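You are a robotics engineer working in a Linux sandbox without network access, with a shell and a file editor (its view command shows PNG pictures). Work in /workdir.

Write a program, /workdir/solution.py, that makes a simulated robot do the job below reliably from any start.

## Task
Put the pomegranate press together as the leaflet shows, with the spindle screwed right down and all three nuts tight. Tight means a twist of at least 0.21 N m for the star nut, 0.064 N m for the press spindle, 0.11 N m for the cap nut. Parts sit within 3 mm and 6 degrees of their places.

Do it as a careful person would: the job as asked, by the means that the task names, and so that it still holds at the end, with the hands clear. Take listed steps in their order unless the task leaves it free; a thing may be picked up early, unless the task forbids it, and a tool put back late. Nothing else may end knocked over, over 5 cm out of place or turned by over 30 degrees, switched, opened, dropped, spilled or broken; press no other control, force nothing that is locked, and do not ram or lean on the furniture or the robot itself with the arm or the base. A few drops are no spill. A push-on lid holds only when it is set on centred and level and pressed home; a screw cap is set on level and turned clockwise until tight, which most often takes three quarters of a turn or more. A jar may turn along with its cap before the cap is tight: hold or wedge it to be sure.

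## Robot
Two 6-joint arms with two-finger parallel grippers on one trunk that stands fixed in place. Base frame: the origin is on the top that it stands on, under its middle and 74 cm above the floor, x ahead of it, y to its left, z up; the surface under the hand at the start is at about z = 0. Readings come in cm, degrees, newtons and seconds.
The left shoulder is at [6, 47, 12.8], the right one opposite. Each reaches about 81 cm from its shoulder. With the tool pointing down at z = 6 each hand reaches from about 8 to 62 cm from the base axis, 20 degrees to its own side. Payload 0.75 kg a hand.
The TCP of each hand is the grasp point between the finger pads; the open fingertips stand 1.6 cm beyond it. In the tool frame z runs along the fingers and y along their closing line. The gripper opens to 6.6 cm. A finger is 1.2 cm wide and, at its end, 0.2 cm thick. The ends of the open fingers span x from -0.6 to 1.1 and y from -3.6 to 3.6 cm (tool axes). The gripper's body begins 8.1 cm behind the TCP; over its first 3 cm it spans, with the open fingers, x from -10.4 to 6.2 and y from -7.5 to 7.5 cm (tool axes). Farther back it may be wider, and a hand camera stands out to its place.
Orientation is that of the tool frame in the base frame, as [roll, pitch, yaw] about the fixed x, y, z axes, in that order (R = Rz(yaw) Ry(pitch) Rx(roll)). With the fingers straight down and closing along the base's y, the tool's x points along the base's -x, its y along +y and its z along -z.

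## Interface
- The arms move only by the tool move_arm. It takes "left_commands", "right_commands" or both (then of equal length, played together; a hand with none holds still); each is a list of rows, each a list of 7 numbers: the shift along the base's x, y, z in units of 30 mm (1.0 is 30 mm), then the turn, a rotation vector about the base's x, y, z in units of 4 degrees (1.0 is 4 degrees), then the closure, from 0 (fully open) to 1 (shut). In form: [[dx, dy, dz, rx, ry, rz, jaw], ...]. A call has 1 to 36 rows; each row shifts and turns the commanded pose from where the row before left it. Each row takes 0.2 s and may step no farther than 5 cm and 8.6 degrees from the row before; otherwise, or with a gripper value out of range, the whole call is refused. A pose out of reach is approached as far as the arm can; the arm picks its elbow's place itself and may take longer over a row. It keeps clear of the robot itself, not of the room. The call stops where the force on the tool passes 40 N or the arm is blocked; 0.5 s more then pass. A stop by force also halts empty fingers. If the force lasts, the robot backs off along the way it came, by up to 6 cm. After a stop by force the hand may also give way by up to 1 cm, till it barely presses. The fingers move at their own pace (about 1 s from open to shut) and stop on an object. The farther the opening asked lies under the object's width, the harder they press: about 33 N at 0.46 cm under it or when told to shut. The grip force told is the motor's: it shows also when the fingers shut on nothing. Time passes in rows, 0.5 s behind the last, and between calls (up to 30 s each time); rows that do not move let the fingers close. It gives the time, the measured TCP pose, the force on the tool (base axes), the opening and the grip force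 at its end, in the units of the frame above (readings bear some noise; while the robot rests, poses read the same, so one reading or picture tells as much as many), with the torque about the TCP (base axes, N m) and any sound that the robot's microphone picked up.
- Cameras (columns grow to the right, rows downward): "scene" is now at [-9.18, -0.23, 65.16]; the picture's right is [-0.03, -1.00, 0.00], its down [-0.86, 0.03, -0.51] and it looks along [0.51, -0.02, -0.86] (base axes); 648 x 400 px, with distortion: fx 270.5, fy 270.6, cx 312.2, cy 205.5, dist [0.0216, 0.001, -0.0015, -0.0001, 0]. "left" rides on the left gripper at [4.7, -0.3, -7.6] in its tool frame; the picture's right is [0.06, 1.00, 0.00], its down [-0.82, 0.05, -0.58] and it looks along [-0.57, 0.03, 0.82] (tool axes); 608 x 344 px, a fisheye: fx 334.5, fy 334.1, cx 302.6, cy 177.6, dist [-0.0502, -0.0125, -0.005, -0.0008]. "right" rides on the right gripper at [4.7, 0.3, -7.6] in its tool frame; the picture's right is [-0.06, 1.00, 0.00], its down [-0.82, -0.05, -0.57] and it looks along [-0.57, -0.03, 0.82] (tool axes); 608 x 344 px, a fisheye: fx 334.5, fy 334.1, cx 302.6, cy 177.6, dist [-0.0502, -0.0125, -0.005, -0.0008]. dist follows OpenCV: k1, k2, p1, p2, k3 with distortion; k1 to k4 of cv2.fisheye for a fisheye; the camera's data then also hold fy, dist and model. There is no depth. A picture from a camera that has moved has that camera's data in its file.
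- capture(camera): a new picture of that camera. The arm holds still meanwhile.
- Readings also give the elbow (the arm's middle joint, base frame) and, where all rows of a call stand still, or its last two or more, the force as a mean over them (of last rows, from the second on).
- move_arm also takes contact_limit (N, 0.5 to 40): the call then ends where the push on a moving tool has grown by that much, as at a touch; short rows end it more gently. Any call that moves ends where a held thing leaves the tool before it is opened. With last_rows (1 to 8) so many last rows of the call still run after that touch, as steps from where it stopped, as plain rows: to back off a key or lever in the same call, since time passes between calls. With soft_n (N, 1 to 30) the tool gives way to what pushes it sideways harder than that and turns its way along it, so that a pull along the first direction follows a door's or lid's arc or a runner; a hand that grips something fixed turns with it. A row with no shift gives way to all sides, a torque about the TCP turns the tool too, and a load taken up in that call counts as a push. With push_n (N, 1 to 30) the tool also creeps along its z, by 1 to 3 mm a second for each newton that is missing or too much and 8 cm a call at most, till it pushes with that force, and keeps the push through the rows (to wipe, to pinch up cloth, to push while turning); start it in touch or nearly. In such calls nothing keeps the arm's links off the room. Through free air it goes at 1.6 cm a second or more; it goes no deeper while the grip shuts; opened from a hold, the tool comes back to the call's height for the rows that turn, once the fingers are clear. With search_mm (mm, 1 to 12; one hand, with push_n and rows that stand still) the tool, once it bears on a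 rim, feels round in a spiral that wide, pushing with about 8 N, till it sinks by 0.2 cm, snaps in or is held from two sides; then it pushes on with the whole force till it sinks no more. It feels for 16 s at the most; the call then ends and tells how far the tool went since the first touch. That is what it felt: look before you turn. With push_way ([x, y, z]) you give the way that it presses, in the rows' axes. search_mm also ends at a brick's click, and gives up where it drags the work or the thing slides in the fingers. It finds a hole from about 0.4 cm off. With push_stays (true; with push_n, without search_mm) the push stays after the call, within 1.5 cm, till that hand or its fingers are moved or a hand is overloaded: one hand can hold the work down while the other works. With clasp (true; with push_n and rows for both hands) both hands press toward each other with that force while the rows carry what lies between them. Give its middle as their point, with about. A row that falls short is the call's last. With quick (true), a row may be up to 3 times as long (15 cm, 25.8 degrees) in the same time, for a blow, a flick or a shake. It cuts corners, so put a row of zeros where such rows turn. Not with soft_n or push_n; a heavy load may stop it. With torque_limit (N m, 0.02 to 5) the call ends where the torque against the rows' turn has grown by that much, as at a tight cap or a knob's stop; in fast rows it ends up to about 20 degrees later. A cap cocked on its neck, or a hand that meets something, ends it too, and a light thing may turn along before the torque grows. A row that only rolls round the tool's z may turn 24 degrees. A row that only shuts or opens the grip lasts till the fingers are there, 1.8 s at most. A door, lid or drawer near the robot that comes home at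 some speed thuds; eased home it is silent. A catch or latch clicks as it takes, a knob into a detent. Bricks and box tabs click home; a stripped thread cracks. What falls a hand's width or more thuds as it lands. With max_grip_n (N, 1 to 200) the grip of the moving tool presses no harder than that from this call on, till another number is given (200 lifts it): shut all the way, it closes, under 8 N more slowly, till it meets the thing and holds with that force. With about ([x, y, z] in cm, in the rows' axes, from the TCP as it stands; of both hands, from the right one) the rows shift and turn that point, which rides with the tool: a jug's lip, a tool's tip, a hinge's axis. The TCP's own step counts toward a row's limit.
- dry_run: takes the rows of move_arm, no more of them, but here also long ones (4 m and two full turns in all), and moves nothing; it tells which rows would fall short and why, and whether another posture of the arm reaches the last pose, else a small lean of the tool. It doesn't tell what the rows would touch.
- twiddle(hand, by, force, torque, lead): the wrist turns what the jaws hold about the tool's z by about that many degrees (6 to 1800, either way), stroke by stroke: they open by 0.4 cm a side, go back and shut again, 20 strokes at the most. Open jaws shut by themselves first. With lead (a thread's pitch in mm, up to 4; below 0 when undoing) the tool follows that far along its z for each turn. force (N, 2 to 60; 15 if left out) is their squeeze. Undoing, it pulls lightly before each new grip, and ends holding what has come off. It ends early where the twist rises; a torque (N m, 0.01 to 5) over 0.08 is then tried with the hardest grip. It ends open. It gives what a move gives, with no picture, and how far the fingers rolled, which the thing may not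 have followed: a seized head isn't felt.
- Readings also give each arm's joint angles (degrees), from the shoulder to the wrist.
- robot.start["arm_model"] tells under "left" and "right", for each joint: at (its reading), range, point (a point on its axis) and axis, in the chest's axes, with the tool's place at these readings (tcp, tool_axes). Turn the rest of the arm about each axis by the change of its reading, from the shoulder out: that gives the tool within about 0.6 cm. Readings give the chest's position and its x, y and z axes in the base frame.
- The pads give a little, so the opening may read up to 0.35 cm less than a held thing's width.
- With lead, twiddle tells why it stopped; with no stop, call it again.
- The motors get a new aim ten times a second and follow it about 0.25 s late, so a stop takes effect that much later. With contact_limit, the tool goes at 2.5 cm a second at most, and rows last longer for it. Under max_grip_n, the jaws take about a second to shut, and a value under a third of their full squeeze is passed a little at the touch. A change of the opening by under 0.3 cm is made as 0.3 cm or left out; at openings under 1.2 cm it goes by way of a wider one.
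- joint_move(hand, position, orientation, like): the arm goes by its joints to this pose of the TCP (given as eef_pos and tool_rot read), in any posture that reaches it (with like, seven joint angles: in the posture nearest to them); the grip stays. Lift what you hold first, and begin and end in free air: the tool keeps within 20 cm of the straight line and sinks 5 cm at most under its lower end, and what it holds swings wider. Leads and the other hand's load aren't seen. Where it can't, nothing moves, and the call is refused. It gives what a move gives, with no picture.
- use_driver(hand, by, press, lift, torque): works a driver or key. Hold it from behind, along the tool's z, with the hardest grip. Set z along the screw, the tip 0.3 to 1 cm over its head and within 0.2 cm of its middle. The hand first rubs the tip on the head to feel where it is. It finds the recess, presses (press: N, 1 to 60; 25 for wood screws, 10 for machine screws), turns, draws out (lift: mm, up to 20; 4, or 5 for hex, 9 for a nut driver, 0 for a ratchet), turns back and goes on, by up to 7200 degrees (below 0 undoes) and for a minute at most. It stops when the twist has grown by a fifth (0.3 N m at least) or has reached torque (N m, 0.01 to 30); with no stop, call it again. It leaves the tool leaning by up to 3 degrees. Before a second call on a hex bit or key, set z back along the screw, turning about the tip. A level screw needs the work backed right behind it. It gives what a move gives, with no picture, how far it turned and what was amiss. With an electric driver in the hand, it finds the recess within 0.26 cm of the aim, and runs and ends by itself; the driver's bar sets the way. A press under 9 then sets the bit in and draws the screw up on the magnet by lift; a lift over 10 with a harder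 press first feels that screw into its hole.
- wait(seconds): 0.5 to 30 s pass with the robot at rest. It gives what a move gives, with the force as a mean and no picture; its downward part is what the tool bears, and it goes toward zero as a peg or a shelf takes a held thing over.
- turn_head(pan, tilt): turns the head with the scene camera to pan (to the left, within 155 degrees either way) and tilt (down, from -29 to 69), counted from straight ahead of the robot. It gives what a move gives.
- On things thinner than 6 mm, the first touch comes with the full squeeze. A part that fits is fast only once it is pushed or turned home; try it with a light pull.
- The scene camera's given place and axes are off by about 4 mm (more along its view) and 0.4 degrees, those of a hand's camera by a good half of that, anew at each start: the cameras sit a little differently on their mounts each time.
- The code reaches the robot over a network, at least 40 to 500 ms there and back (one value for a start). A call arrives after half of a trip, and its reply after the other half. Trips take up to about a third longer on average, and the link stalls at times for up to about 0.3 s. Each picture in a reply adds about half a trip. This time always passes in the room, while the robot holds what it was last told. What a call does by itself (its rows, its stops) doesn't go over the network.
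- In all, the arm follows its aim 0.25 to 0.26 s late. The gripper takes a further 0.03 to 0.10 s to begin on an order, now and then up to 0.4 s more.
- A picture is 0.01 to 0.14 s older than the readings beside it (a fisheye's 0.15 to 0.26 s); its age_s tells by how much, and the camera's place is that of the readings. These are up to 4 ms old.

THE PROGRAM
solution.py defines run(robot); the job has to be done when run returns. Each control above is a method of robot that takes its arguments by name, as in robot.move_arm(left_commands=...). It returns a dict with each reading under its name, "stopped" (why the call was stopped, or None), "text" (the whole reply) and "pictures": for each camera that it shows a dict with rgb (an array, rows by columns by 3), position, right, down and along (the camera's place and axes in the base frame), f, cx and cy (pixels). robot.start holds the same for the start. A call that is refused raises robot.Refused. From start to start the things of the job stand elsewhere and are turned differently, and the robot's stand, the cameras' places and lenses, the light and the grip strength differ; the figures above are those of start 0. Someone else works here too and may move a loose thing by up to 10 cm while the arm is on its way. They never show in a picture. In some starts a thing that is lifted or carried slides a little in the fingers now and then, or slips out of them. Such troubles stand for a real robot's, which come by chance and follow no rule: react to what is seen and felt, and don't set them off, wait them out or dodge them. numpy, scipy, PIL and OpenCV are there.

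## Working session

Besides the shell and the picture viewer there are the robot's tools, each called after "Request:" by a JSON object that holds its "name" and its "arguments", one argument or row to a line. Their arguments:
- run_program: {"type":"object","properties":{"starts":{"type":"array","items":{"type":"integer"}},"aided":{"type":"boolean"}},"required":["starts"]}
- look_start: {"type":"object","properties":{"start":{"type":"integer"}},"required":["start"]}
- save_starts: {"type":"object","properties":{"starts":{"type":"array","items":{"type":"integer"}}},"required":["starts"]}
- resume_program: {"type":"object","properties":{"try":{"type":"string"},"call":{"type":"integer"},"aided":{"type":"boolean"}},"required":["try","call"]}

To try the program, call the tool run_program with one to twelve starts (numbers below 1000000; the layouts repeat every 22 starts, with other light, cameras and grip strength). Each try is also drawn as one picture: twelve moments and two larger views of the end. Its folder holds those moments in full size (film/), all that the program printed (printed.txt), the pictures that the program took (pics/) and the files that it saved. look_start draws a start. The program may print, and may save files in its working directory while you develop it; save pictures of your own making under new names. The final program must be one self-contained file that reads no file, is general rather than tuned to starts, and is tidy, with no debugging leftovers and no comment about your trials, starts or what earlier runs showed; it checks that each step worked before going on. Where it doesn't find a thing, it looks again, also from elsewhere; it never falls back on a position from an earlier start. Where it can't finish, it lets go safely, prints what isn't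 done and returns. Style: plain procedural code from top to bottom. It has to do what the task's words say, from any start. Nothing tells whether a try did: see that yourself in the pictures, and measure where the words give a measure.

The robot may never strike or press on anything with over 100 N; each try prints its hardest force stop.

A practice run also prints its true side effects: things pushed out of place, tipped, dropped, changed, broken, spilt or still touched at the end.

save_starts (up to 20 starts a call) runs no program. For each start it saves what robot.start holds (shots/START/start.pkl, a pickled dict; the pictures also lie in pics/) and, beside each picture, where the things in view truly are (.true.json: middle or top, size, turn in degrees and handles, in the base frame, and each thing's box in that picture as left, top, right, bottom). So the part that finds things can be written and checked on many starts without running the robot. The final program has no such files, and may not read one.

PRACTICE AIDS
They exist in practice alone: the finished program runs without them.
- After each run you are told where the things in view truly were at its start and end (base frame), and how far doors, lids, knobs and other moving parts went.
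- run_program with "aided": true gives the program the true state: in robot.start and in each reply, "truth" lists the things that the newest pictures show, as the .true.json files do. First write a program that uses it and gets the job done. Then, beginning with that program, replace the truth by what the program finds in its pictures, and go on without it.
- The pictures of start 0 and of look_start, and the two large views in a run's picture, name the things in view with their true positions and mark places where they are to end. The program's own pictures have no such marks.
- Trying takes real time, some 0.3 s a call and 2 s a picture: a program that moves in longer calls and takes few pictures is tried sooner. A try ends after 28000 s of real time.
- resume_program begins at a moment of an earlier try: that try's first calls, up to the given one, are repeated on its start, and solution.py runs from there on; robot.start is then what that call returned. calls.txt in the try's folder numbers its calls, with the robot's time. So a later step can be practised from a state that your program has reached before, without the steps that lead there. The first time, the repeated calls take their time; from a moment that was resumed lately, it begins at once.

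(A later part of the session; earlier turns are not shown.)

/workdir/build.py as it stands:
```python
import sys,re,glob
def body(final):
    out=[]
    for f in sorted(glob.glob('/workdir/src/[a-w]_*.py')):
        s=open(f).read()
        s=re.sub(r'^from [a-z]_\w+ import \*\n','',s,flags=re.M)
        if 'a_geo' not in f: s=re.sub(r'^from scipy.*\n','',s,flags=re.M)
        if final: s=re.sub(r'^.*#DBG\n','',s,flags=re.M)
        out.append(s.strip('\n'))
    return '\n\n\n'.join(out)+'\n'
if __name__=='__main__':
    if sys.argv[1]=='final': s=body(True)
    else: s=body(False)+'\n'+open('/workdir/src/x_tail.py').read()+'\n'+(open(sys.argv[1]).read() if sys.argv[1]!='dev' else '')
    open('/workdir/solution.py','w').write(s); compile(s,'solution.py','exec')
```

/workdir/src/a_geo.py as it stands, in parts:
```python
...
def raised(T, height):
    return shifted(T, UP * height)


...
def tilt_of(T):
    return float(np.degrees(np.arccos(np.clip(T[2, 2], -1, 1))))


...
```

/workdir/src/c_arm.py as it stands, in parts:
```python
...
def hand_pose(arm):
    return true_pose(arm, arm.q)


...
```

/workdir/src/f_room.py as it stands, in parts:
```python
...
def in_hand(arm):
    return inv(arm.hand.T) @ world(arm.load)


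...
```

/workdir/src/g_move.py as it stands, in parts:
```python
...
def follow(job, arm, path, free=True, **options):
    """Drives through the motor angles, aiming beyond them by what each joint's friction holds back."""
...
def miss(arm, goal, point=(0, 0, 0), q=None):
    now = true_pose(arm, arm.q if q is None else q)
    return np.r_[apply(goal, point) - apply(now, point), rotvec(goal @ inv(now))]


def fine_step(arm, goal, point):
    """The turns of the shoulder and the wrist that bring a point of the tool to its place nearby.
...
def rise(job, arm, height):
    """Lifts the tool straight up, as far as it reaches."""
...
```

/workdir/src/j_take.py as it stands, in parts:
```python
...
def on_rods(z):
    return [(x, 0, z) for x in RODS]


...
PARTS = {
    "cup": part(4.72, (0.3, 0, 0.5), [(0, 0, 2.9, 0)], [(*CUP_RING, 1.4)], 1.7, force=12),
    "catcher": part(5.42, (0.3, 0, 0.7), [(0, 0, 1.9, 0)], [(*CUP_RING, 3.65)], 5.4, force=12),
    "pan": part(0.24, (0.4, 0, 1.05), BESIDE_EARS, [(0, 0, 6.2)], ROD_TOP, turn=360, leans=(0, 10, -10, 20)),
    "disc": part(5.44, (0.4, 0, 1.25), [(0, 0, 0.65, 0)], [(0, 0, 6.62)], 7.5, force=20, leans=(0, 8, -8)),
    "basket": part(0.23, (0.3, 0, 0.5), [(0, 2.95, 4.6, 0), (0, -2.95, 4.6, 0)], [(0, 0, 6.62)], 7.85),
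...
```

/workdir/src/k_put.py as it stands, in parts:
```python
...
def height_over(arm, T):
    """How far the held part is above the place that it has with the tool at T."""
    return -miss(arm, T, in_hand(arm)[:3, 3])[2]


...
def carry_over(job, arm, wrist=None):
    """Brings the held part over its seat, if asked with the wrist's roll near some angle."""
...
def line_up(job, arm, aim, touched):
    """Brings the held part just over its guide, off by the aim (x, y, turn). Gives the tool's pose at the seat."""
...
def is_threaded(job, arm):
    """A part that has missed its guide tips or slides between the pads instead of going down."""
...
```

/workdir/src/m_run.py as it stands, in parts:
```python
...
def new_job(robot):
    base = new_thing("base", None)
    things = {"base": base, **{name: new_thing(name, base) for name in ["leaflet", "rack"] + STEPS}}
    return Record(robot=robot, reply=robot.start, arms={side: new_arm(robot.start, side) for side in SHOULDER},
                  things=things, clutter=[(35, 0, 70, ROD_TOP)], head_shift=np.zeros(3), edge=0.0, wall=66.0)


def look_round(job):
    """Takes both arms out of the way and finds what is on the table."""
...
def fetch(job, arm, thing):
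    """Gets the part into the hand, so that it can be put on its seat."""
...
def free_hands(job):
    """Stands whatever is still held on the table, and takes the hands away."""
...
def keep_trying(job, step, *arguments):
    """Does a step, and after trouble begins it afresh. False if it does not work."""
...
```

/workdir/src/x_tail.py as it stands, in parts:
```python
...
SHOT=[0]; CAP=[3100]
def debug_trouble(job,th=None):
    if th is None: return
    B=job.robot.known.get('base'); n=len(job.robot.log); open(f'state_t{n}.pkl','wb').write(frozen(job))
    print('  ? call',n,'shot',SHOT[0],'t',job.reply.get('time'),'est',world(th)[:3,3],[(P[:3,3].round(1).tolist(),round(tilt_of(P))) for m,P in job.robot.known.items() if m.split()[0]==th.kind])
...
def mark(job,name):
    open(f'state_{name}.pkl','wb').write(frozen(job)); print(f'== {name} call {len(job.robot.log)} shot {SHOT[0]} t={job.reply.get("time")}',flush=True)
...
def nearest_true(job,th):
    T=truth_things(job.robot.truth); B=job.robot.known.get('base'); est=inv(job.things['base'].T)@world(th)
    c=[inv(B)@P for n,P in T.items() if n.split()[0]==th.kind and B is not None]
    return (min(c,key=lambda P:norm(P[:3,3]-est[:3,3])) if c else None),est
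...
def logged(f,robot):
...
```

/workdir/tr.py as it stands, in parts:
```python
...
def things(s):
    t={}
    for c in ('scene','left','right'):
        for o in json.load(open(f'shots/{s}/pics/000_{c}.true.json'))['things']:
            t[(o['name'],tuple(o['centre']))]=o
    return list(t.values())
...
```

```bash
cd /workdir && cat > e10.py <<'EOF'
def wig(job, arm, start, end, radius, rows):
    point, t = in_hand(arm)[:3, 3], np.linspace(0, 1, rows)
    swing, angle = radius * np.sin(np.pi * t) ** 0.7, 0.74 * np.arange(len(t))
    offsets = np.c_[swing * np.cos(angle), swing * np.sin(angle), 0*t]
    J = np.array([-miss(arm, hand_pose(arm), point, arm.q + 0.1 * np.eye(6)[j])[[0, 1, 5]] for j in (3, 4, 5)]).T / 0.1
    path = arm.q + np.linspace(fine_step(arm, start, point), fine_step(arm, end, point), len(t))
    path[:, 3:] += np.clip(np.linalg.solve(J, offsets.T).T, -20, 20)
    follow(job, arm, list(path), free=False)
WAYS={'A':[(0.13,32,-.7)],'B':[(0.2,69,-.35),(0.1,16,-.7)],'C':[(0.3,69,-.2),(0.13,24,-.7)],'D':[(0.15,69,-.7)]}
def trial(job,arm,way):
    thing=arm.load; T=line_up(job,arm,(0,0,0),True); P,est=nearest_true(job,thing); out=[]
    t0=tilt_of(P) if P is not None else -1
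    for radius,rows,z in WAYS[way]:
        wig(job,arm,raised(T,height_over(arm,T)-.05),raised(T,thing.depth+z),radius,rows)
        out.append(round(height_over(arm,T)-thing.depth,2))
    m=miss(arm,T,in_hand(arm)[:3,3])[:2]; f=job.reply['right_force']
    is_threaded(job,arm); P,est=nearest_true(job,thing)
    print('TRIAL',thing.kind,way,'shot',SHOT[0],'tilt0',round(t0),'z',out,'miss',m,'f',f,'gap',arm.gap,'true',None if P is None else (P[:3,3]-(thing.seat[0],0,19)).round(2).tolist(),None if P is None else round(tilt_of(P)))
    rise(job,arm,thing.hover-height_over(arm,T))
    return 0 if P is None else tilt_of(P)
def exp(robot):
    PARTS['tube'].seats=on_rods(6.2); PARTS['lying tube'].seats=on_rods(6.2); PARTS['bar'].seats=[(0,0,15.3)]
    job=new_job(robot); keep_trying(job,get_ready); arm=job.arms['right']
    for name in ('tube 1','tube 2','bar'):
        if not keep_trying(job,fit_part,job.things[name]): return
        mark(job,name)
    rng=np.random.default_rng(int(abs(job.things['base'].T[0,3])*1000))
    for name,count in (('star 1',6),('star 2',6),('washer 1',8),('washer 2',8)):
        thing=job.things[name]; order=list(rng.permutation(4))*3
        for k in range(count):
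            try:
                if arm.load is not thing:
                    free_hands(job) if arm.load is not None else None
                    fetch(job,arm,thing); carry_over(job,arm)
                if trial(job,arm,'ABCD'[order[k]])>6: free_hands(job)
            except Trouble as t:
                print('Trouble',t); debug_trouble(job,thing)
                try: free_hands(job); look_round(job)
                except Trouble: pass
                if not thing.seen: break
        mark(job,name)
def run(robot):
    CAP[0]=1700; logged(exp,robot)
EOF
python build.py e10.py
```

```text
(no output)
```

Request:
{"name": "run_program", "arguments": {
  "starts": [176,177,178,179,180,181,182,184,187,189,195,197],
  "aided": true
}}

```text
start 176: the program ran to its end; ended at 1567 s after 589 calls; force stops 17, the hardest at 43 N; side effects: press washer1 is still touched; picture: runs/033_start176/film.png
truly, at the start (base frame, cm): press base middle [27.1, -10.0, 9.5], turned -90.0 degrees; juice cup middle [42.8, -11.2, 2.0], turned 121.0 degrees; seed catcher middle [11.7, -17.1, 1.0], turned 45.0 degrees; juice pan middle [37.4, 13.6, 0.8], turned 110.0 degrees; drain disc middle [12.8, -6.9, 0.6], turned -10.0 degrees; press basket middle [17.8, 7.4, 2.8], turned 115.0 degrees; press plunger middle [20.3, 29.2, 2.9], turned 85.0 degrees; spacer tube middle [41.5, -24.5, 5.3], turned -90.0 degrees; spacer tube middle [41.5, -29.5, 5.3], turned -90.0 degrees; crossbar middle [44.0, -52.0, 0.9], turned -2.0 degrees; washer middle [41.5, -40.3, 1.7], turned -90.0 degrees; washer middle [41.5, -44.9, 1.7], turned -90.0 degrees; hand grip middle [21.9, -46.6, 0.6], turned -102.0 degrees; star nut middle [40.6, -18.2, 0.9], turned 133.0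 degrees; star nut middle [35.2, -32.5, 0.9], turned 90.0 degrees; press spindle middle [45.8, -38.2, 1.3], turned 1.0 degrees
truly, at the end (base frame, cm): press base middle [27.0, -9.9, 9.5], turned -91.0 degrees; juice cup middle [42.8, -11.2, 2.0], turned 121.0 degrees; seed catcher middle [11.7, -17.1, 1.0], turned 45.0 degrees; juice pan middle [37.4, 13.6, 0.8], turned 110.0 degrees; drain disc middle [12.8, -6.9, 0.6], turned -10.0 degrees; press basket middle [17.8, 7.4, 2.8], turned 115.0 degrees; press plunger middle [20.3, 29.2, 2.9], turned 85.0 degrees; spacer tube middle [30.6, -3.1, 10.7], turned 66.0 degrees; spacer tube middle [30.3, -16.8, 10.7], turned 22.0 degrees; crossbar middle [30.5, -9.9, 16.2], turned 89.0 degrees; washer middle [29.7, -35.0, 0.7], turned 86.0 degrees; washer middle [30.1, -16.8, 20.8], turned -131.0 degrees; hand grip middle [21.9, -46.6, 0.6], turned -102.0 degrees; star nut middle [30.6, -3.2, 19.4], turned -152.0 degrees; star nut middle [33.9, -25.1, 0.9], turned 61.0 degrees; press spindle middle [45.8, -38.2, 1.3], turned 1.0 degrees
['== washer 2 call 589 shot 154 t=1566.9'] ['Trouble the star 1 slipped out of the fingers', 'Trouble the star was not seen well enough to calibrate the left arm', 'Trouble the star was not seen well enough to calibrate the left arm']

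start 177: the program ran to its end; ended at 1503 s after 595 calls; force stops 17, the hardest at 50 N; side effects: press washer1 is still touched; picture: runs/033_start177/film.png
truly, at the start (base frame, cm): press base middle [33.1, -11.0, 9.5], turned 97.0 degrees; juice cup middle [8.8, -8.4, 2.0], turned 61.0 degrees; seed catcher middle [20.0, -30.7, 1.0], turned 98.0 degrees; juice pan middle [36.4, 9.9, 0.8], turned 77.0 degrees; drain disc middle [15.7, 22.7, 0.6], turned -62.0 degrees; press basket middle [23.4, 6.8, 2.8], turned -89.0 degrees; press plunger middle [12.9, 3.0, 2.9], turned -100.0 degrees; spacer tube middle [44.8, -27.5, 5.3], turned -85.0 degrees; spacer tube middle [45.2, -32.4, 5.3], turned -85.0 degrees; crossbar middle [29.5, -34.8, 0.9], turned -84.0 degrees; washer middle [46.1, -43.2, 1.7], turned -85.0 degrees; washer middle [46.4, -47.8, 1.7], turned -85.0 degrees; hand grip middle [11.0, -20.4, 0.6], turned 119.0 degrees; star nut middle [37.5, -27.2, 0.9], turned 98.0 degrees; star nut middle [35.3, -33.5, 0.9], turned 95.0 degrees; press spindle middle [50.4, -45.6, 1.4], turned 2.0 degrees
truly, at the end (base frame, cm): press base middle [33.1, -10.8, 9.5], turned 94.0 degrees; juice cup middle [8.8, -8.4, 2.0], turned 61.0 degrees; seed catcher middle [20.0, -30.7, 1.0], turned 98.0 degrees; juice pan middle [36.4, 9.9, 0.8], turned 77.0 degrees; drain disc middle [15.7, 22.7, 0.6], turned -62.0 degrees; press basket middle [23.4, 6.8, 2.8], turned -89.0 degrees; press plunger middle [12.9, 3.0, 2.9], turned -100.0 degrees; spacer tube middle [30.3, -17.9, 10.7], turned 79.0 degrees; spacer tube middle [29.3, -4.2, 10.7], turned 161.0 degrees; crossbar middle [29.8, -11.1, 16.2], turned -86.0 degrees; washer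 middle [26.9, -51.6, 0.1], turned -113.0 degrees; washer middle [29.1, -4.3, 20.6], turned -62.0 degrees; hand grip middle [11.0, -20.4, 0.6], turned 119.0 degrees; star nut middle [30.3, -17.8, 19.4], turned 131.0 degrees; star nut middle [18.6, -12.9, 0.9], turned 179.0 degrees; press spindle middle [50.4, -45.1, 1.3], turned 74.0 degrees
['== washer 2 call 595 shot 150 t=1502.9'] ['Trouble the star 1 slipped out of the fingers', 'Trouble the star was not seen well enough to calibrate the left arm', 'Trouble the star was not seen well enough to calibrate the left arm']

start 178: the program ran to its end; ended at 1281 s after 495 calls; force stops 24, the hardest at 51 N; side effects: press washer1 is still touched; picture: runs/033_start178/film.png
truly, at the start (base frame, cm): press base middle [23.4, -28.4, 9.5], turned -125.0 degrees; juice cup middle [21.9, -52.0, 2.0], turned -32.0 degrees; seed catcher middle [2.4, -61.2, 1.0], turned 163.0 degrees; juice pan middle [35.4, 5.2, 0.8], turned 84.0 degrees; drain disc middle [20.9, -10.5, 0.6], turned 21.0 degrees; press basket middle [10.1, -6.5, 2.8], turned 51.0 degrees; press plunger middle [14.6, 4.5, 2.9], turned -51.0 degrees; spacer tube middle [41.5, -44.5, 5.3], turned -90.0 degrees; spacer tube middle [41.5, -49.5, 5.3], turned -90.0 degrees; crossbar middle [30.1, -51.3, 0.9], turned -92.0 degrees; washer middle [41.5, -60.3, 1.7], turned -90.0 degrees; washer middle [41.5, -64.9, 1.7], turned -90.0 degrees; hand grip middle [4.1, -32.1, 0.6], turned -118.0 degrees; star nut middle [39.2, -34.5, 0.9], turned 61.0 degrees; star nut middle [35.2, -52.5, 0.9], turned 90.0 degrees; press spindle middle [49.2, -46.9, 1.3], turned -19.0 degrees
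truly, at the end (base frame, cm): press base middle [23.5, -28.3, 9.5], turned -125.0 degrees; juice cup middle [21.9, -52.0, 2.0], turned -32.0 degrees; seed catcher middle [2.4, -61.2, 1.0], turned 163.0 degrees; juice pan middle [35.4, 5.2, 0.8], turned 84.0 degrees; drain disc middle [20.9, -10.5, 0.6], turned 21.0 degrees; press basket middle [10.1, -6.5, 2.8], turned 51.0 degrees; press plunger middle [14.6, 4.5, 2.9], turned -51.0 degrees; spacer tube middle [30.1, -24.7, 10.7], turned 113.0 degrees; spacer tube middle [22.4, -35.9, 10.7], turned -50.0 degrees; crossbar middle [26.3, -30.4, 16.2], turned 55.0 degrees; washer middle [26.9, -54.4, 0.1], turned -107.0 degrees; washer middle [27.0, -54.0, 26.0], turned 92.0 degrees; hand grip middle [4.1, -32.1, 0.6], turned -118.0 degrees; star nut middle [39.2, -34.5, 0.9], turned 61.0 degrees; star nut middle [30.2, -24.7, 19.4], turned 130.0 degrees; press spindle middle [49.2, -46.9, 1.3], turned -19.0 degrees
['== washer 2 call 495 shot 132 t=1280.5'] ['Trouble the star 1 slipped out of the fingers', 'Trouble the star was not seen well enough to calibrate the left arm', 'Trouble the star was not seen well enough to calibrate the left arm', 'Trouble the star 2 is not where it was seen']

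start 179: the program ran to its end; ended at 1306 s after 471 calls; force stops 0; side effects: press washer0 is still touched; picture: runs/033_start179/film.png
truly, at the start (base frame, cm): press base middle [32.1, -15.0, 9.5], turned -90.0 degrees; juice cup middle [47.1, -20.8, 2.0], turned -147.0 degrees; seed catcher middle [24.7, -37.8, 1.0], turned -90.0 degrees; juice pan middle [33.6, 6.2, 0.8], turned 86.0 degrees; drain disc middle [17.7, 4.6, 0.6], turned -17.0 degrees; press basket middle [16.6, -13.3, 2.8], turned -27.0 degrees; press plunger middle [40.4, 25.7, 2.9], turned 99.0 degrees; spacer tube middle [46.5, -29.5, 5.3], turned -90.0 degrees; spacer tube middle [46.5, -34.5, 5.3], turned -90.0 degrees; crossbar middle [18.2, -29.8, 0.9], turned -91.0 degrees; washer middle [46.5, -45.3, 1.7], turned -90.0 degrees; washer middle [46.5, -49.9, 1.7], turned -90.0 degrees; hand grip middle [23.3, -48.6, 0.6], turned -63.0 degrees; star nut middle [33.3, -31.9, 0.9], turned 43.0 degrees; star nut middle [32.8, -39.3, 0.9], turned 1.0 degrees; press spindle middle [63.5, -28.9, 1.3], turned 54.0 degrees
truly, at the end (base frame, cm): press base middle [32.1, -15.0, 9.5], turned -90.0 degrees; juice cup middle [47.1, -20.8, 2.0], turned -147.0 degrees; seed catcher middle [24.7, -37.8, 1.0], turned -90.0 degrees; juice pan middle [33.6, 6.2, 0.8], turned 86.0 degrees; drain disc middle [17.7, 4.6, 0.6], turned -17.0 degrees; press basket middle [16.6, -13.3, 2.8], turned -27.0 degrees; press plunger middle [40.4, 25.7, 2.9], turned 99.0 degrees; spacer tube middle [35.6, -8.3, 10.7], turned 67.0 degrees; spacer tube middle [35.4, -21.8, 10.7], turned -67.0 degrees; crossbar middle [35.4, -15.2, 16.2], turned 89.0 degrees; washer middle [25.9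, -53.7, 25.6], turned -86.0 degrees; hand grip middle [23.3, -48.6, 0.6], turned -63.0 degrees; star nut middle [37.8, -31.4, 0.9], turned -150.0 degrees; star nut middle [35.4, -21.9, 19.4], turned 90.0 degrees; press spindle middle [63.5, -28.9, 1.3], turned 54.0 degrees; cap nut middle [40.2, -45.7, 0.9], turned -130.0 degrees
['== washer 2 call 471 shot 114 t=1305.6'] ['Trouble the star 2 slipped out of the fingers', "Trouble the washer 2 can't be taken", "Trouble the washer 2 can't be taken", "Trouble the washer 2 can't be taken", "Trouble the washer 2 can't be taken", "Trouble the washer 2 can't be taken", "Trouble the washer 2 can't be taken", "Trouble the washer 2 can't be taken"]

start 180: the program ran to its end; ended at 1391 s after 558 calls; force stops 13, the hardest at 47 N; side effects: press nut0 is still touched; press washer1 is still touched; picture: runs/033_start180/film.png
truly, at the start (base frame, cm): press base middle [32.6, -15.2, 9.5], turned -92.0 degrees; juice cup middle [46.7, -14.3, 2.0], turned 2.0 degrees; seed catcher middle [24.6, -48.4, 1.0], turned -151.0 degrees; juice pan middle [43.1, 9.3, 0.8], turned -92.0 degrees; drain disc middle [22.9, 1.6, 0.6], turned 164.0 degrees; press basket middle [17.1, -11.4, 2.8], turned 79.0 degrees; press plunger middle [18.7, 19.1, 2.9], turned -30.0 degrees; spacer tube middle [46.5, -29.5, 5.3], turned -90.0 degrees; spacer tube middle [46.5, -34.5, 5.3], turned -90.0 degrees; crossbar middle [34.0, -39.1, 0.9], turned -95.0 degrees; washer middle [46.5, -45.3, 1.7], turned -90.0 degrees; hand grip middle [22.9, -37.0, 0.6], turned 144.0 degrees; star nut middle [39.8, -30.4, 0.9], turned 88.0 degrees; star nut middle [39.9, -36.3, 0.9], turned 97.0 degrees; press spindle middle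 [56.6, -45.1, 1.3], turned -55.0 degrees; cap nut middle [33.6, -51.1, 0.9], turned 158.0 degrees
truly, at the end (base frame, cm): press base middle [32.4, -15.5, 9.5], turned -96.0 degrees; juice cup middle [46.7, -14.3, 2.0], turned 2.0 degrees; seed catcher middle [24.6, -48.4, 1.0], turned -151.0 degrees; juice pan middle [43.1, 9.3, 0.8], turned -92.0 degrees; drain disc middle [22.9, 1.6, 0.6], turned 164.0 degrees; press basket middle [17.1, -11.4, 2.8], turned 79.0 degrees; press plunger middle [18.7, 19.1, 2.9], turned -30.0 degrees; spacer tube middle [36.5, -9.1, 10.7], turned -44.0 degrees; spacer tube middle [35.0, -22.6, 10.7], turned 106.0 degrees; crossbar middle [35.7, -15.9, 16.2], turned -96.0 degrees; washer middle [27.2, -54.3, 0.1], turned -133.0 degrees; washer middle [35.0, -22.8, 20.5], turned 14.0 degrees; hand grip middle [22.9, -37.0, 0.6], turned 144.0 degrees; star nut middle [35.1, -22.6, 19.4], turned -96.0 degrees; star nut middle [37.5, -37.4, 0.9], turned 1.0 degrees; press spindle middle [56.6, -45.1, 1.3], turned -55.0 degrees
['== washer 2 call 558 shot 143 t=1391.1'] ['Trouble the star 2 slipped out of the fingers', 'Trouble the star was not seen well enough to calibrate the left arm', 'Trouble the washer 2 is not where it was seen']

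start 181: the program ran to its end; ended at 1318 s after 536 calls; force stops 19, the hardest at 49 N; side effects: press washer1 is still touched; picture: runs/033_start181/film.png
truly, at the start (base frame, cm): press base middle [32.3, -15.6, 9.5], turned 8.0 degrees; juice cup middle [12.0, -28.1, 2.0], turned -65.0 degrees; seed catcher middle [33.6, -52.2, 1.0], turned 165.0 degrees; juice pan middle [42.4, 5.0, 0.8], turned -100.0 degrees; drain disc middle [23.9, 9.7, 0.6], turned 6.0 degrees; press basket middle [28.2, -0.4, 2.8], turned 2.0 degrees; press plunger middle [10.0, -0.2, 2.9], turned -65.0 degrees; spacer tube middle [61.6, -23.1, 5.3], turned -110.0 degrees; spacer tube middle [59.8, -27.8, 5.3], turned -110.0 degrees; crossbar middle [30.6, -36.8, 0.9], turned -87.0 degrees; washer middle [56.1, -37.9, 1.7], turned -110.0 degrees; washer middle [54.5, -42.2, 1.7], turned -110.0 degrees; hand grip middle [21.4, -43.4, 0.6], turned -119.0 degrees; star nut middle [46.6, -29.8, 0.9], turned 105.0 degrees; star nut middle [37.5, -30.4, 0.9], turned 103.0 degrees; press spindle middle [53.0, -31.6, 1.3], turned 144.0 degrees
truly, at the end (base frame, cm): press base middle [32.3, -15.6, 9.5], turned 8.0 degrees; juice cup middle [12.0, -28.1, 2.0], turned -65.0 degrees; seed catcher middle [33.6, -52.2, 1.0], turned 165.0 degrees; juice pan middle [42.4, 5.0, 0.8], turned -100.0 degrees; drain disc middle [23.9, 9.7, 0.6], turned 6.0 degrees; press basket middle [28.2, -0.4, 2.8], turned 2.0 degrees; press plunger middle [10.0, -0.2, 2.9], turned -65.0 degrees; spacer tube middle [25.1, -13.2, 10.7], turned -106.0 degrees; spacer tube middle [38.6, -11.4, 10.7], turned 134.0 degrees; crossbar middle [31.8, -12.3, 16.2], turned -172.0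 degrees; washer middle [27.4, -53.6, 0.1], turned 94.0 degrees; washer middle [38.6, -11.4, 20.8], turned 120.0 degrees; hand grip middle [21.4, -43.4, 0.6], turned -119.0 degrees; star nut middle [25.1, -13.2, 19.4], turned 37.0 degrees; star nut middle [39.0, -31.2, 0.9], turned 61.0 degrees; press spindle middle [53.0, -31.6, 1.3], turned 144.0 degrees
['== washer 2 call 536 shot 147 t=1318.1'] ['Trouble the star 1 slipped out of the fingers', 'Trouble the star was not seen well enough to calibrate the left arm', 'Trouble the star was not seen well enough to calibrate the left arm']

start 182: the program ran to its end; ended at 1288 s after 500 calls; force stops 22, the hardest at 47 N; side effects: press washer0 is still touched; picture: runs/033_start182/film.png
truly, at the start (base frame, cm): press base middle [32.1, -20.0, 9.5], turned -90.0 degrees; juice cup middle [24.4, -37.1, 2.0], turned 60.0 degrees; seed catcher middle [64.5, -45.3, 1.0], turned -70.0 degrees; juice pan middle [35.7, 12.5, 0.8], turned 73.0 degrees; drain disc middle [16.8, 0.9, 0.6], turned -154.0 degrees; press basket middle [30.1, -4.4, 2.8], turned -16.0 degrees; press plunger middle [40.6, -4.4, 2.9], turned -19.0 degrees; spacer tube middle [46.5, -34.5, 5.3], turned -90.0 degrees; spacer tube middle [46.5, -39.5, 5.3], turned -90.0 degrees; crossbar middle [14.4, -22.6, 0.9], turned 97.0 degrees; washer middle [46.4, -50.3, 1.7], turned -90.0 degrees; washer middle [46.4, -54.9, 1.7], turned -90.0 degrees; hand grip middle [37.2, -50.9, 0.6], turned 94.0 degrees; star nut middle [39.1, -36.0, 0.9], turned 102.0 degrees; star nut middle [32.8, -44.2, 0.9], turned 109.0 degrees; press spindle middle [54.9, -39.5, 1.3], turned -81.0 degrees
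truly, at the end (base frame, cm): press base middle [31.8, -20.2, 9.5], turned -92.0 degrees; juice cup middle [24.4, -37.1, 2.0], turned 60.0 degrees; seed catcher middle [64.5, -45.3, 1.0], turned -70.0 degrees; juice pan middle [35.7, 12.5, 0.8], turned 73.0 degrees; drain disc middle [16.8, 0.9, 0.6], turned -154.0 degrees; press basket middle [30.1, -4.4, 2.8], turned -16.0 degrees; press plunger middle [40.6, -4.4, 2.9], turned -19.0 degrees; spacer tube middle [35.4, -13.5, 10.7], turned -45.0 degrees; spacer tube middle [35.0, -27.1, 10.7], turned 165.0 degrees; crossbar middle [35.2, -20.3, 16.2], turned 88.0 degrees; washer middle [27.3, -52.9, 25.8], turned -84.0 degrees; hand grip middle [37.2, -50.9, 0.6], turned 94.0 degrees; star nut middle [35.0, -27.1, 19.4], turned 15.0 degrees; star nut middle [35.4, -13.5, 19.4], turned 86.0 degrees; press spindle middle [54.9, -39.5, 1.3], turned -81.0 degrees; cap nut middle [29.0, -51.4, 0.9], turned 99.0 degrees
['== washer 2 call 500 shot 136 t=1288.0'] ['Trouble: the bar is not where it was seen.', 'Trouble: the bar slipped out of the fingers.', 'Trouble the star 1 slipped out of the fingers', 'Trouble the star was not seen well enough to calibrate the left arm', 'Trouble the star was not seen well enough to calibrate the left arm', 'Trouble the star 2 slipped out of the fingers', "Trouble the washer 2 can't be taken", "Trouble the washer 2 can't be taken"]

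start 184: the program ran to its end; ended at 1036 s after 429 calls; force stops 26, the hardest at 65 N; side effects: press washer1 is still touched; press nut1 is still touched; picture: runs/033_start184/film.png
truly, at the start (base frame, cm): press base middle [26.2, -10.1, 9.5], turned -89.0 degrees; juice cup middle [12.4, -20.8, 2.0], turned 44.0 degrees; seed catcher middle [55.9, -21.1, 1.0], turned -95.0 degrees; juice pan middle [31.7, 10.6, 0.8], turned -76.0 degrees; drain disc middle [15.4, 16.6, 0.6], turned 142.0 degrees; press basket middle [35.0, 27.5, 2.8], turned -143.0 degrees; press plunger middle [24.7, 26.1, 2.9], turned 103.0 degrees; spacer tube middle [41.5, -24.5, 5.3], turned -90.0 degrees; spacer tube middle [41.5, -29.5, 5.3], turned -90.0 degrees; crossbar middle [29.4, -31.5, 0.9], turned -90.0 degrees; washer middle [41.4, -40.3, 1.7], turned -90.0 degrees; washer middle [41.4, -44.9, 1.7], turned -90.0 degrees; hand grip middle [50.8, -42.2, 0.6], turned 27.0 degrees; star nut middle [40.4, -13.4, 0.9], turned 106.0 degrees; star nut middle [24.0, -23.1, 0.9], turned -62.0 degrees; press spindle middle [49.9, -35.1, 1.3], turned -173.0 degrees
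truly, at the end (base frame, cm): press base middle [26.2, -10.1, 9.5], turned -89.0 degrees; juice cup middle [12.4, -20.8, 2.0], turned 44.0 degrees; seed catcher middle [55.9, -21.1, 1.0], turned -95.0 degrees; juice pan middle [31.7, 10.6, 0.8], turned -76.0 degrees; drain disc middle [15.4, 16.6, 0.6], turned 142.0 degrees; press basket middle [35.0, 27.5, 2.8], turned -143.0 degrees; press plunger middle [24.7, 26.1, 2.9], turned 103.0 degrees; spacer tube middle [29.4, -3.3, 10.7], turned -67.0 degrees; spacer tube middle [29.7, -16.8, 10.7], turned -29.0 degrees; crossbar middle [29.5, -10.1, 16.2], turned 91.0 degrees; washer middle [41.5, -40.3, 1.7], turned -90.0 degrees; washer middle [29.9, -16.6, 20.8], turned -78.0 degrees; hand grip middle [50.8, -42.2, 0.6], turned 27.0 degrees; star nut middle [29.5, -3.3, 19.4], turned -1.0 degrees; star nut middle [29.7, -16.9, 19.4], turned 35.0 degrees; press spindle middle [49.9, -35.1, 1.3], turned -173.0 degrees
['== washer 2 call 429 shot 123 t=1036.0'] ['Trouble the star 1 slipped out of the fingers', 'Trouble the star 2 slipped out of the fingers', 'Trouble the star was not seen well enough to calibrate the left arm', "Trouble the washer 1 can't be taken", "Trouble the washer 1 can't be taken", "Trouble the washer 1 can't be taken", "Trouble the washer 1 can't be taken", "Trouble the washer 1 can't be taken"]

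start 187: the program ran to its end; ended at 1224 s after 461 calls; force stops 0; side effects: press washer0 is still touched; picture: runs/033_start187/film.png
truly, at the start (base frame, cm): press base middle [32.8, -17.7, 9.5], turned -87.0 degrees; juice cup middle [29.3, -38.6, 2.0], turned -146.0 degrees; seed catcher middle [17.8, -9.3, 1.0], turned -103.0 degrees; juice pan middle [44.2, 10.2, 0.8], turned 77.0 degrees; drain disc middle [28.2, -3.7, 0.6], turned 177.0 degrees; press basket middle [29.3, 5.7, 2.8], turned 114.0 degrees; press plunger middle [30.0, 17.3, 2.9], turned -78.0 degrees; spacer tube middle [47.8, -30.2, 5.3], turned -90.0 degrees; spacer tube middle [47.8, -35.2, 5.3], turned -90.0 degrees; crossbar middle [46.5, -18.3, 0.9], turned 86.0 degrees; washer middle [47.7, -46.0, 1.7], turned -90.0 degrees; washer middle [47.7, -50.6, 1.7], turned -90.0 degrees; hand grip middle [21.1, -45.0, 0.6], turned 180.0 degrees; star nut middle [36.1, -31.3, 0.9], turned -69.0 degrees; star nut middle [36.1, -37.1, 0.9], turned 88.0 degrees; press spindle middle [65.3, -25.8, 1.3], turned 54.0 degrees
truly, at the end (base frame, cm): press base middle [32.9, -17.9, 9.5], turned -87.0 degrees; juice cup middle [29.3, -38.6, 2.0], turned -146.0 degrees; seed catcher middle [17.8, -9.3, 1.0], turned -103.0 degrees; juice pan middle [44.2, 10.2, 0.8], turned 77.0 degrees; drain disc middle [28.2, -3.7, 0.6], turned 177.0 degrees; press basket middle [29.3, 5.7, 2.8], turned 114.0 degrees; press plunger middle [30.0, 17.3, 2.9], turned -78.0 degrees; spacer tube middle [35.9, -11.1, 10.7], turned 85.0 degrees; spacer tube middle [36.6, -24.6, 10.7], turned -20.0 degrees; crossbar middle [36.3, -17.9, 16.2], turned -87.0 degrees; washer middle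 [27.0, -54.5, 26.0], turned -131.0 degrees; washer middle [47.7, -50.6, 1.7], turned -91.0 degrees; hand grip middle [21.1, -45.0, 0.6], turned 180.0 degrees; star nut middle [10.8, -13.4, 0.9], turned 29.0 degrees; star nut middle [36.6, -24.6, 19.4], turned 57.0 degrees; press spindle middle [65.3, -25.8, 1.3], turned 54.0 degrees
['== washer 2 call 461 shot 115 t=1223.6'] ['Trouble the star 2 slipped out of the fingers', "Trouble the washer 2 can't be taken", "Trouble the washer 2 can't be taken", "Trouble the washer 2 can't be taken", "Trouble the washer 2 can't be taken", "Trouble the washer 2 can't be taken", "Trouble the washer 2 can't be taken", "Trouble the washer 2 can't be taken"]

start 189: the program ran to its end; ended at 1664 s after 641 calls; force stops 31, the hardest at 50 N; side effects: press nut0 is still touched; press washer1 is still touched; picture: runs/033_start189/film.png
truly, at the start (base frame, cm): press base middle [33.2, -10.1, 9.5], turned -78.0 degrees; juice cup middle [19.3, -26.6, 2.0], turned -102.0 degrees; seed catcher middle [18.0, -18.4, 1.0], turned -105.0 degrees; juice pan middle [42.3, 12.9, 0.8], turned -88.0 degrees; drain disc middle [23.8, 17.0, 0.6], turned 157.0 degrees; press basket middle [12.3, 12.9, 2.8], turned -156.0 degrees; press plunger middle [34.2, 26.7, 2.9], turned -176.0 degrees; spacer tube middle [47.3, -25.2, 5.3], turned -91.0 degrees; spacer tube middle [47.2, -30.2, 5.3], turned -91.0 degrees; crossbar middle [34.5, -31.5, 0.9], turned -90.0 degrees; washer middle [47.0, -41.0, 1.7], turned -91.0 degrees; washer middle [46.9, -45.6, 1.7], turned -91.0 degrees; hand grip middle [24.1, -47.9, 0.6], turned 167.0 degrees; star nut middle [39.2, -25.4, 0.9], turned 94.0 degrees; star nut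 middle [40.4, -31.1, 0.9], turned -15.0 degrees; press spindle middle [60.7, -38.1, 1.3], turned 119.0 degrees
truly, at the end (base frame, cm): 
['== washer 2 call 641 shot 154 t=1664.1'] ['Trouble a straight move is out of reach', 'Trouble the star 2 slipped out of the fingers', 'Trouble the star was not seen well enough to calibrate the left arm', 'Trouble no free way to a pose']

start 195: the program ran to its end; ended at 1590 s after 557 calls; force stops 0; side effects: press washer1 is still touched; picture: runs/033_start195/film.png
truly, at the start (base frame, cm): press base middle [29.3, -9.9, 9.5], turned -1.0 degrees; juice cup middle [43.1, -11.7, 2.0], turned -78.0 degrees; seed catcher middle [22.3, -28.2, 1.0], turned 72.0 degrees; juice pan middle [39.2, 16.8, 0.8], turned -86.0 degrees; drain disc middle [12.7, 15.6, 0.6], turned -31.0 degrees; press basket middle [10.9, -7.5, 2.8], turned -159.0 degrees; press plunger middle [24.4, 20.0, 2.9], turned 120.0 degrees; spacer tube middle [41.5, -24.5, 5.3], turned -90.0 degrees; spacer tube middle [41.5, -29.5, 5.3], turned -90.0 degrees; crossbar middle [29.5, -31.5, 0.9], turned -90.0 degrees; washer middle [41.5, -40.3, 1.7], turned -90.0 degrees; washer middle [41.5, -44.9, 1.7], turned -90.0 degrees; hand grip middle [12.7, -24.1, 0.6], turned -30.0 degrees; star nut middle [41.8, -18.4, 0.9], turned -174.0 degrees; star nut middle [34.3, -39.8, 0.9], turned -92.0 degrees; press spindle middle [47.6, -29.8, 1.3], turned -119.0 degrees
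truly, at the end (base frame, cm): press base middle [29.2, -9.8, 9.5], turned -2.0 degrees; juice cup middle [43.1, -11.7, 2.0], turned -78.0 degrees; seed catcher middle [22.3, -28.2, 1.0], turned 72.0 degrees; juice pan middle [39.2, 16.8, 0.8], turned -86.0 degrees; drain disc middle [12.7, 15.6, 0.6], turned -31.0 degrees; press basket middle [10.9, -7.5, 2.8], turned -159.0 degrees; press plunger middle [24.4, 20.0, 2.9], turned 120.0 degrees; spacer tube middle [22.5, -6.1, 10.7], turned -74.0 degrees; spacer tube middle [36.2, -6.5, 10.7], turned -84.0 degrees; crossbar middle [29.3, -6.3, 16.2], turned 178.0 degrees; washer middle [26.6, -54.5, 0.1], turned -87.0 degrees; washer middle [36.0, -6.6, 21.3], turned -88.0 degrees; hand grip middle [12.7, -24.1, 0.6], turned -30.0 degrees; star nut middle [33.0, -23.2, 0.9], turned 90.0 degrees; star nut middle [15.2, -13.8, 0.9], turned 92.0 degrees; press spindle middle [47.6, -29.8, 1.3], turned -119.0 degrees
['== washer 2 call 557 shot 137 t=1590.2'] []

start 197: the program ran to its end; ended at 1378 s after 558 calls; force stops 21, the hardest at 58 N; side effects: press washer1 is still touched; press nut1 is still touched; picture: runs/033_start197/film.png
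truly, at the start (base frame, cm): press base middle [29.5, -15.7, 9.5], turned 174.0 degrees; juice cup middle [4.8, -28.5, 2.0], turned -121.0 degrees; seed catcher middle [48.9, -25.1, 1.0], turned 90.0 degrees; juice pan middle [34.3, 6.0, 0.8], turned -178.0 degrees; drain disc middle [25.8, 23.7, 0.6], turned -145.0 degrees; press basket middle [17.7, 0.1, 2.8], turned -67.0 degrees; press plunger middle [11.4, 16.6, 2.9], turned 91.0 degrees; spacer tube middle [41.5, -29.5, 5.3], turned -90.0 degrees; spacer tube middle [41.5, -34.5, 5.3], turned -90.0 degrees; crossbar middle [14.8, -18.8, 0.9], turned 97.0 degrees; washer middle [41.4, -45.3, 1.7], turned -90.0 degrees; washer middle [41.4, -49.9, 1.7], turned -90.0 degrees; hand grip middle [20.3, -36.8, 0.6], turned 120.0 degrees; star nut middle [33.2, -29.5, 0.9], turned 95.0 degrees; star nut middle [32.2, -39.9, 0.9], turned -88.0 degrees; press spindle middle [49.2, -46.8, 1.3], turned 93.0 degrees
truly, at the end (base frame, cm): press base middle [29.5, -16.0, 9.5], turned 172.0 degrees; juice cup middle [4.8, -28.5, 2.0], turned -121.0 degrees; seed catcher middle [48.9, -25.1, 1.0], turned 90.0 degrees; juice pan middle [34.3, 6.0, 0.8], turned -178.0 degrees; drain disc middle [25.8, 23.7, 0.6], turned -145.0 degrees; press basket middle [17.7, 0.1, 2.8], turned -67.0 degrees; press plunger middle [11.4, 16.6, 2.9], turned 91.0 degrees; spacer tube middle [35.7, -20.3, 10.7], turned 89.0 degrees; spacer tube middle [22.3, -18.4, 10.7], turned -61.0 degrees; crossbar middle [29.1, -19.3, 16.2], turned -8.0 degrees; washer middle [43.2, -1.6, 0.1], turned -69.0 degrees; washer middle [22.9, -17.9, 20.6], turned 90.0 degrees; hand grip middle [20.3, -36.8, 0.6], turned 120.0 degrees; star nut middle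 [13.9, -11.7, 0.9], turned -180.0 degrees; star nut middle [22.3, -18.4, 19.4], turned 105.0 degrees; press spindle middle [49.2, -46.8, 1.3], turned 93.0 degrees
['== washer 2 call 558 shot 165 t=1378.2'] ['Trouble the star 2 slipped out of the fingers', 'Trouble the star was not seen well enough to calibrate the left arm', 'Trouble the star was not seen well enough to calibrate the left arm', 'Trouble the star was not seen well enough to calibrate the left arm', 'Trouble the washer 1 slipped out of the fingers', "Trouble the washer 1 can't be taken", "Trouble the washer 1 can't be taken", "Trouble the washer 1 can't be taken"]
```

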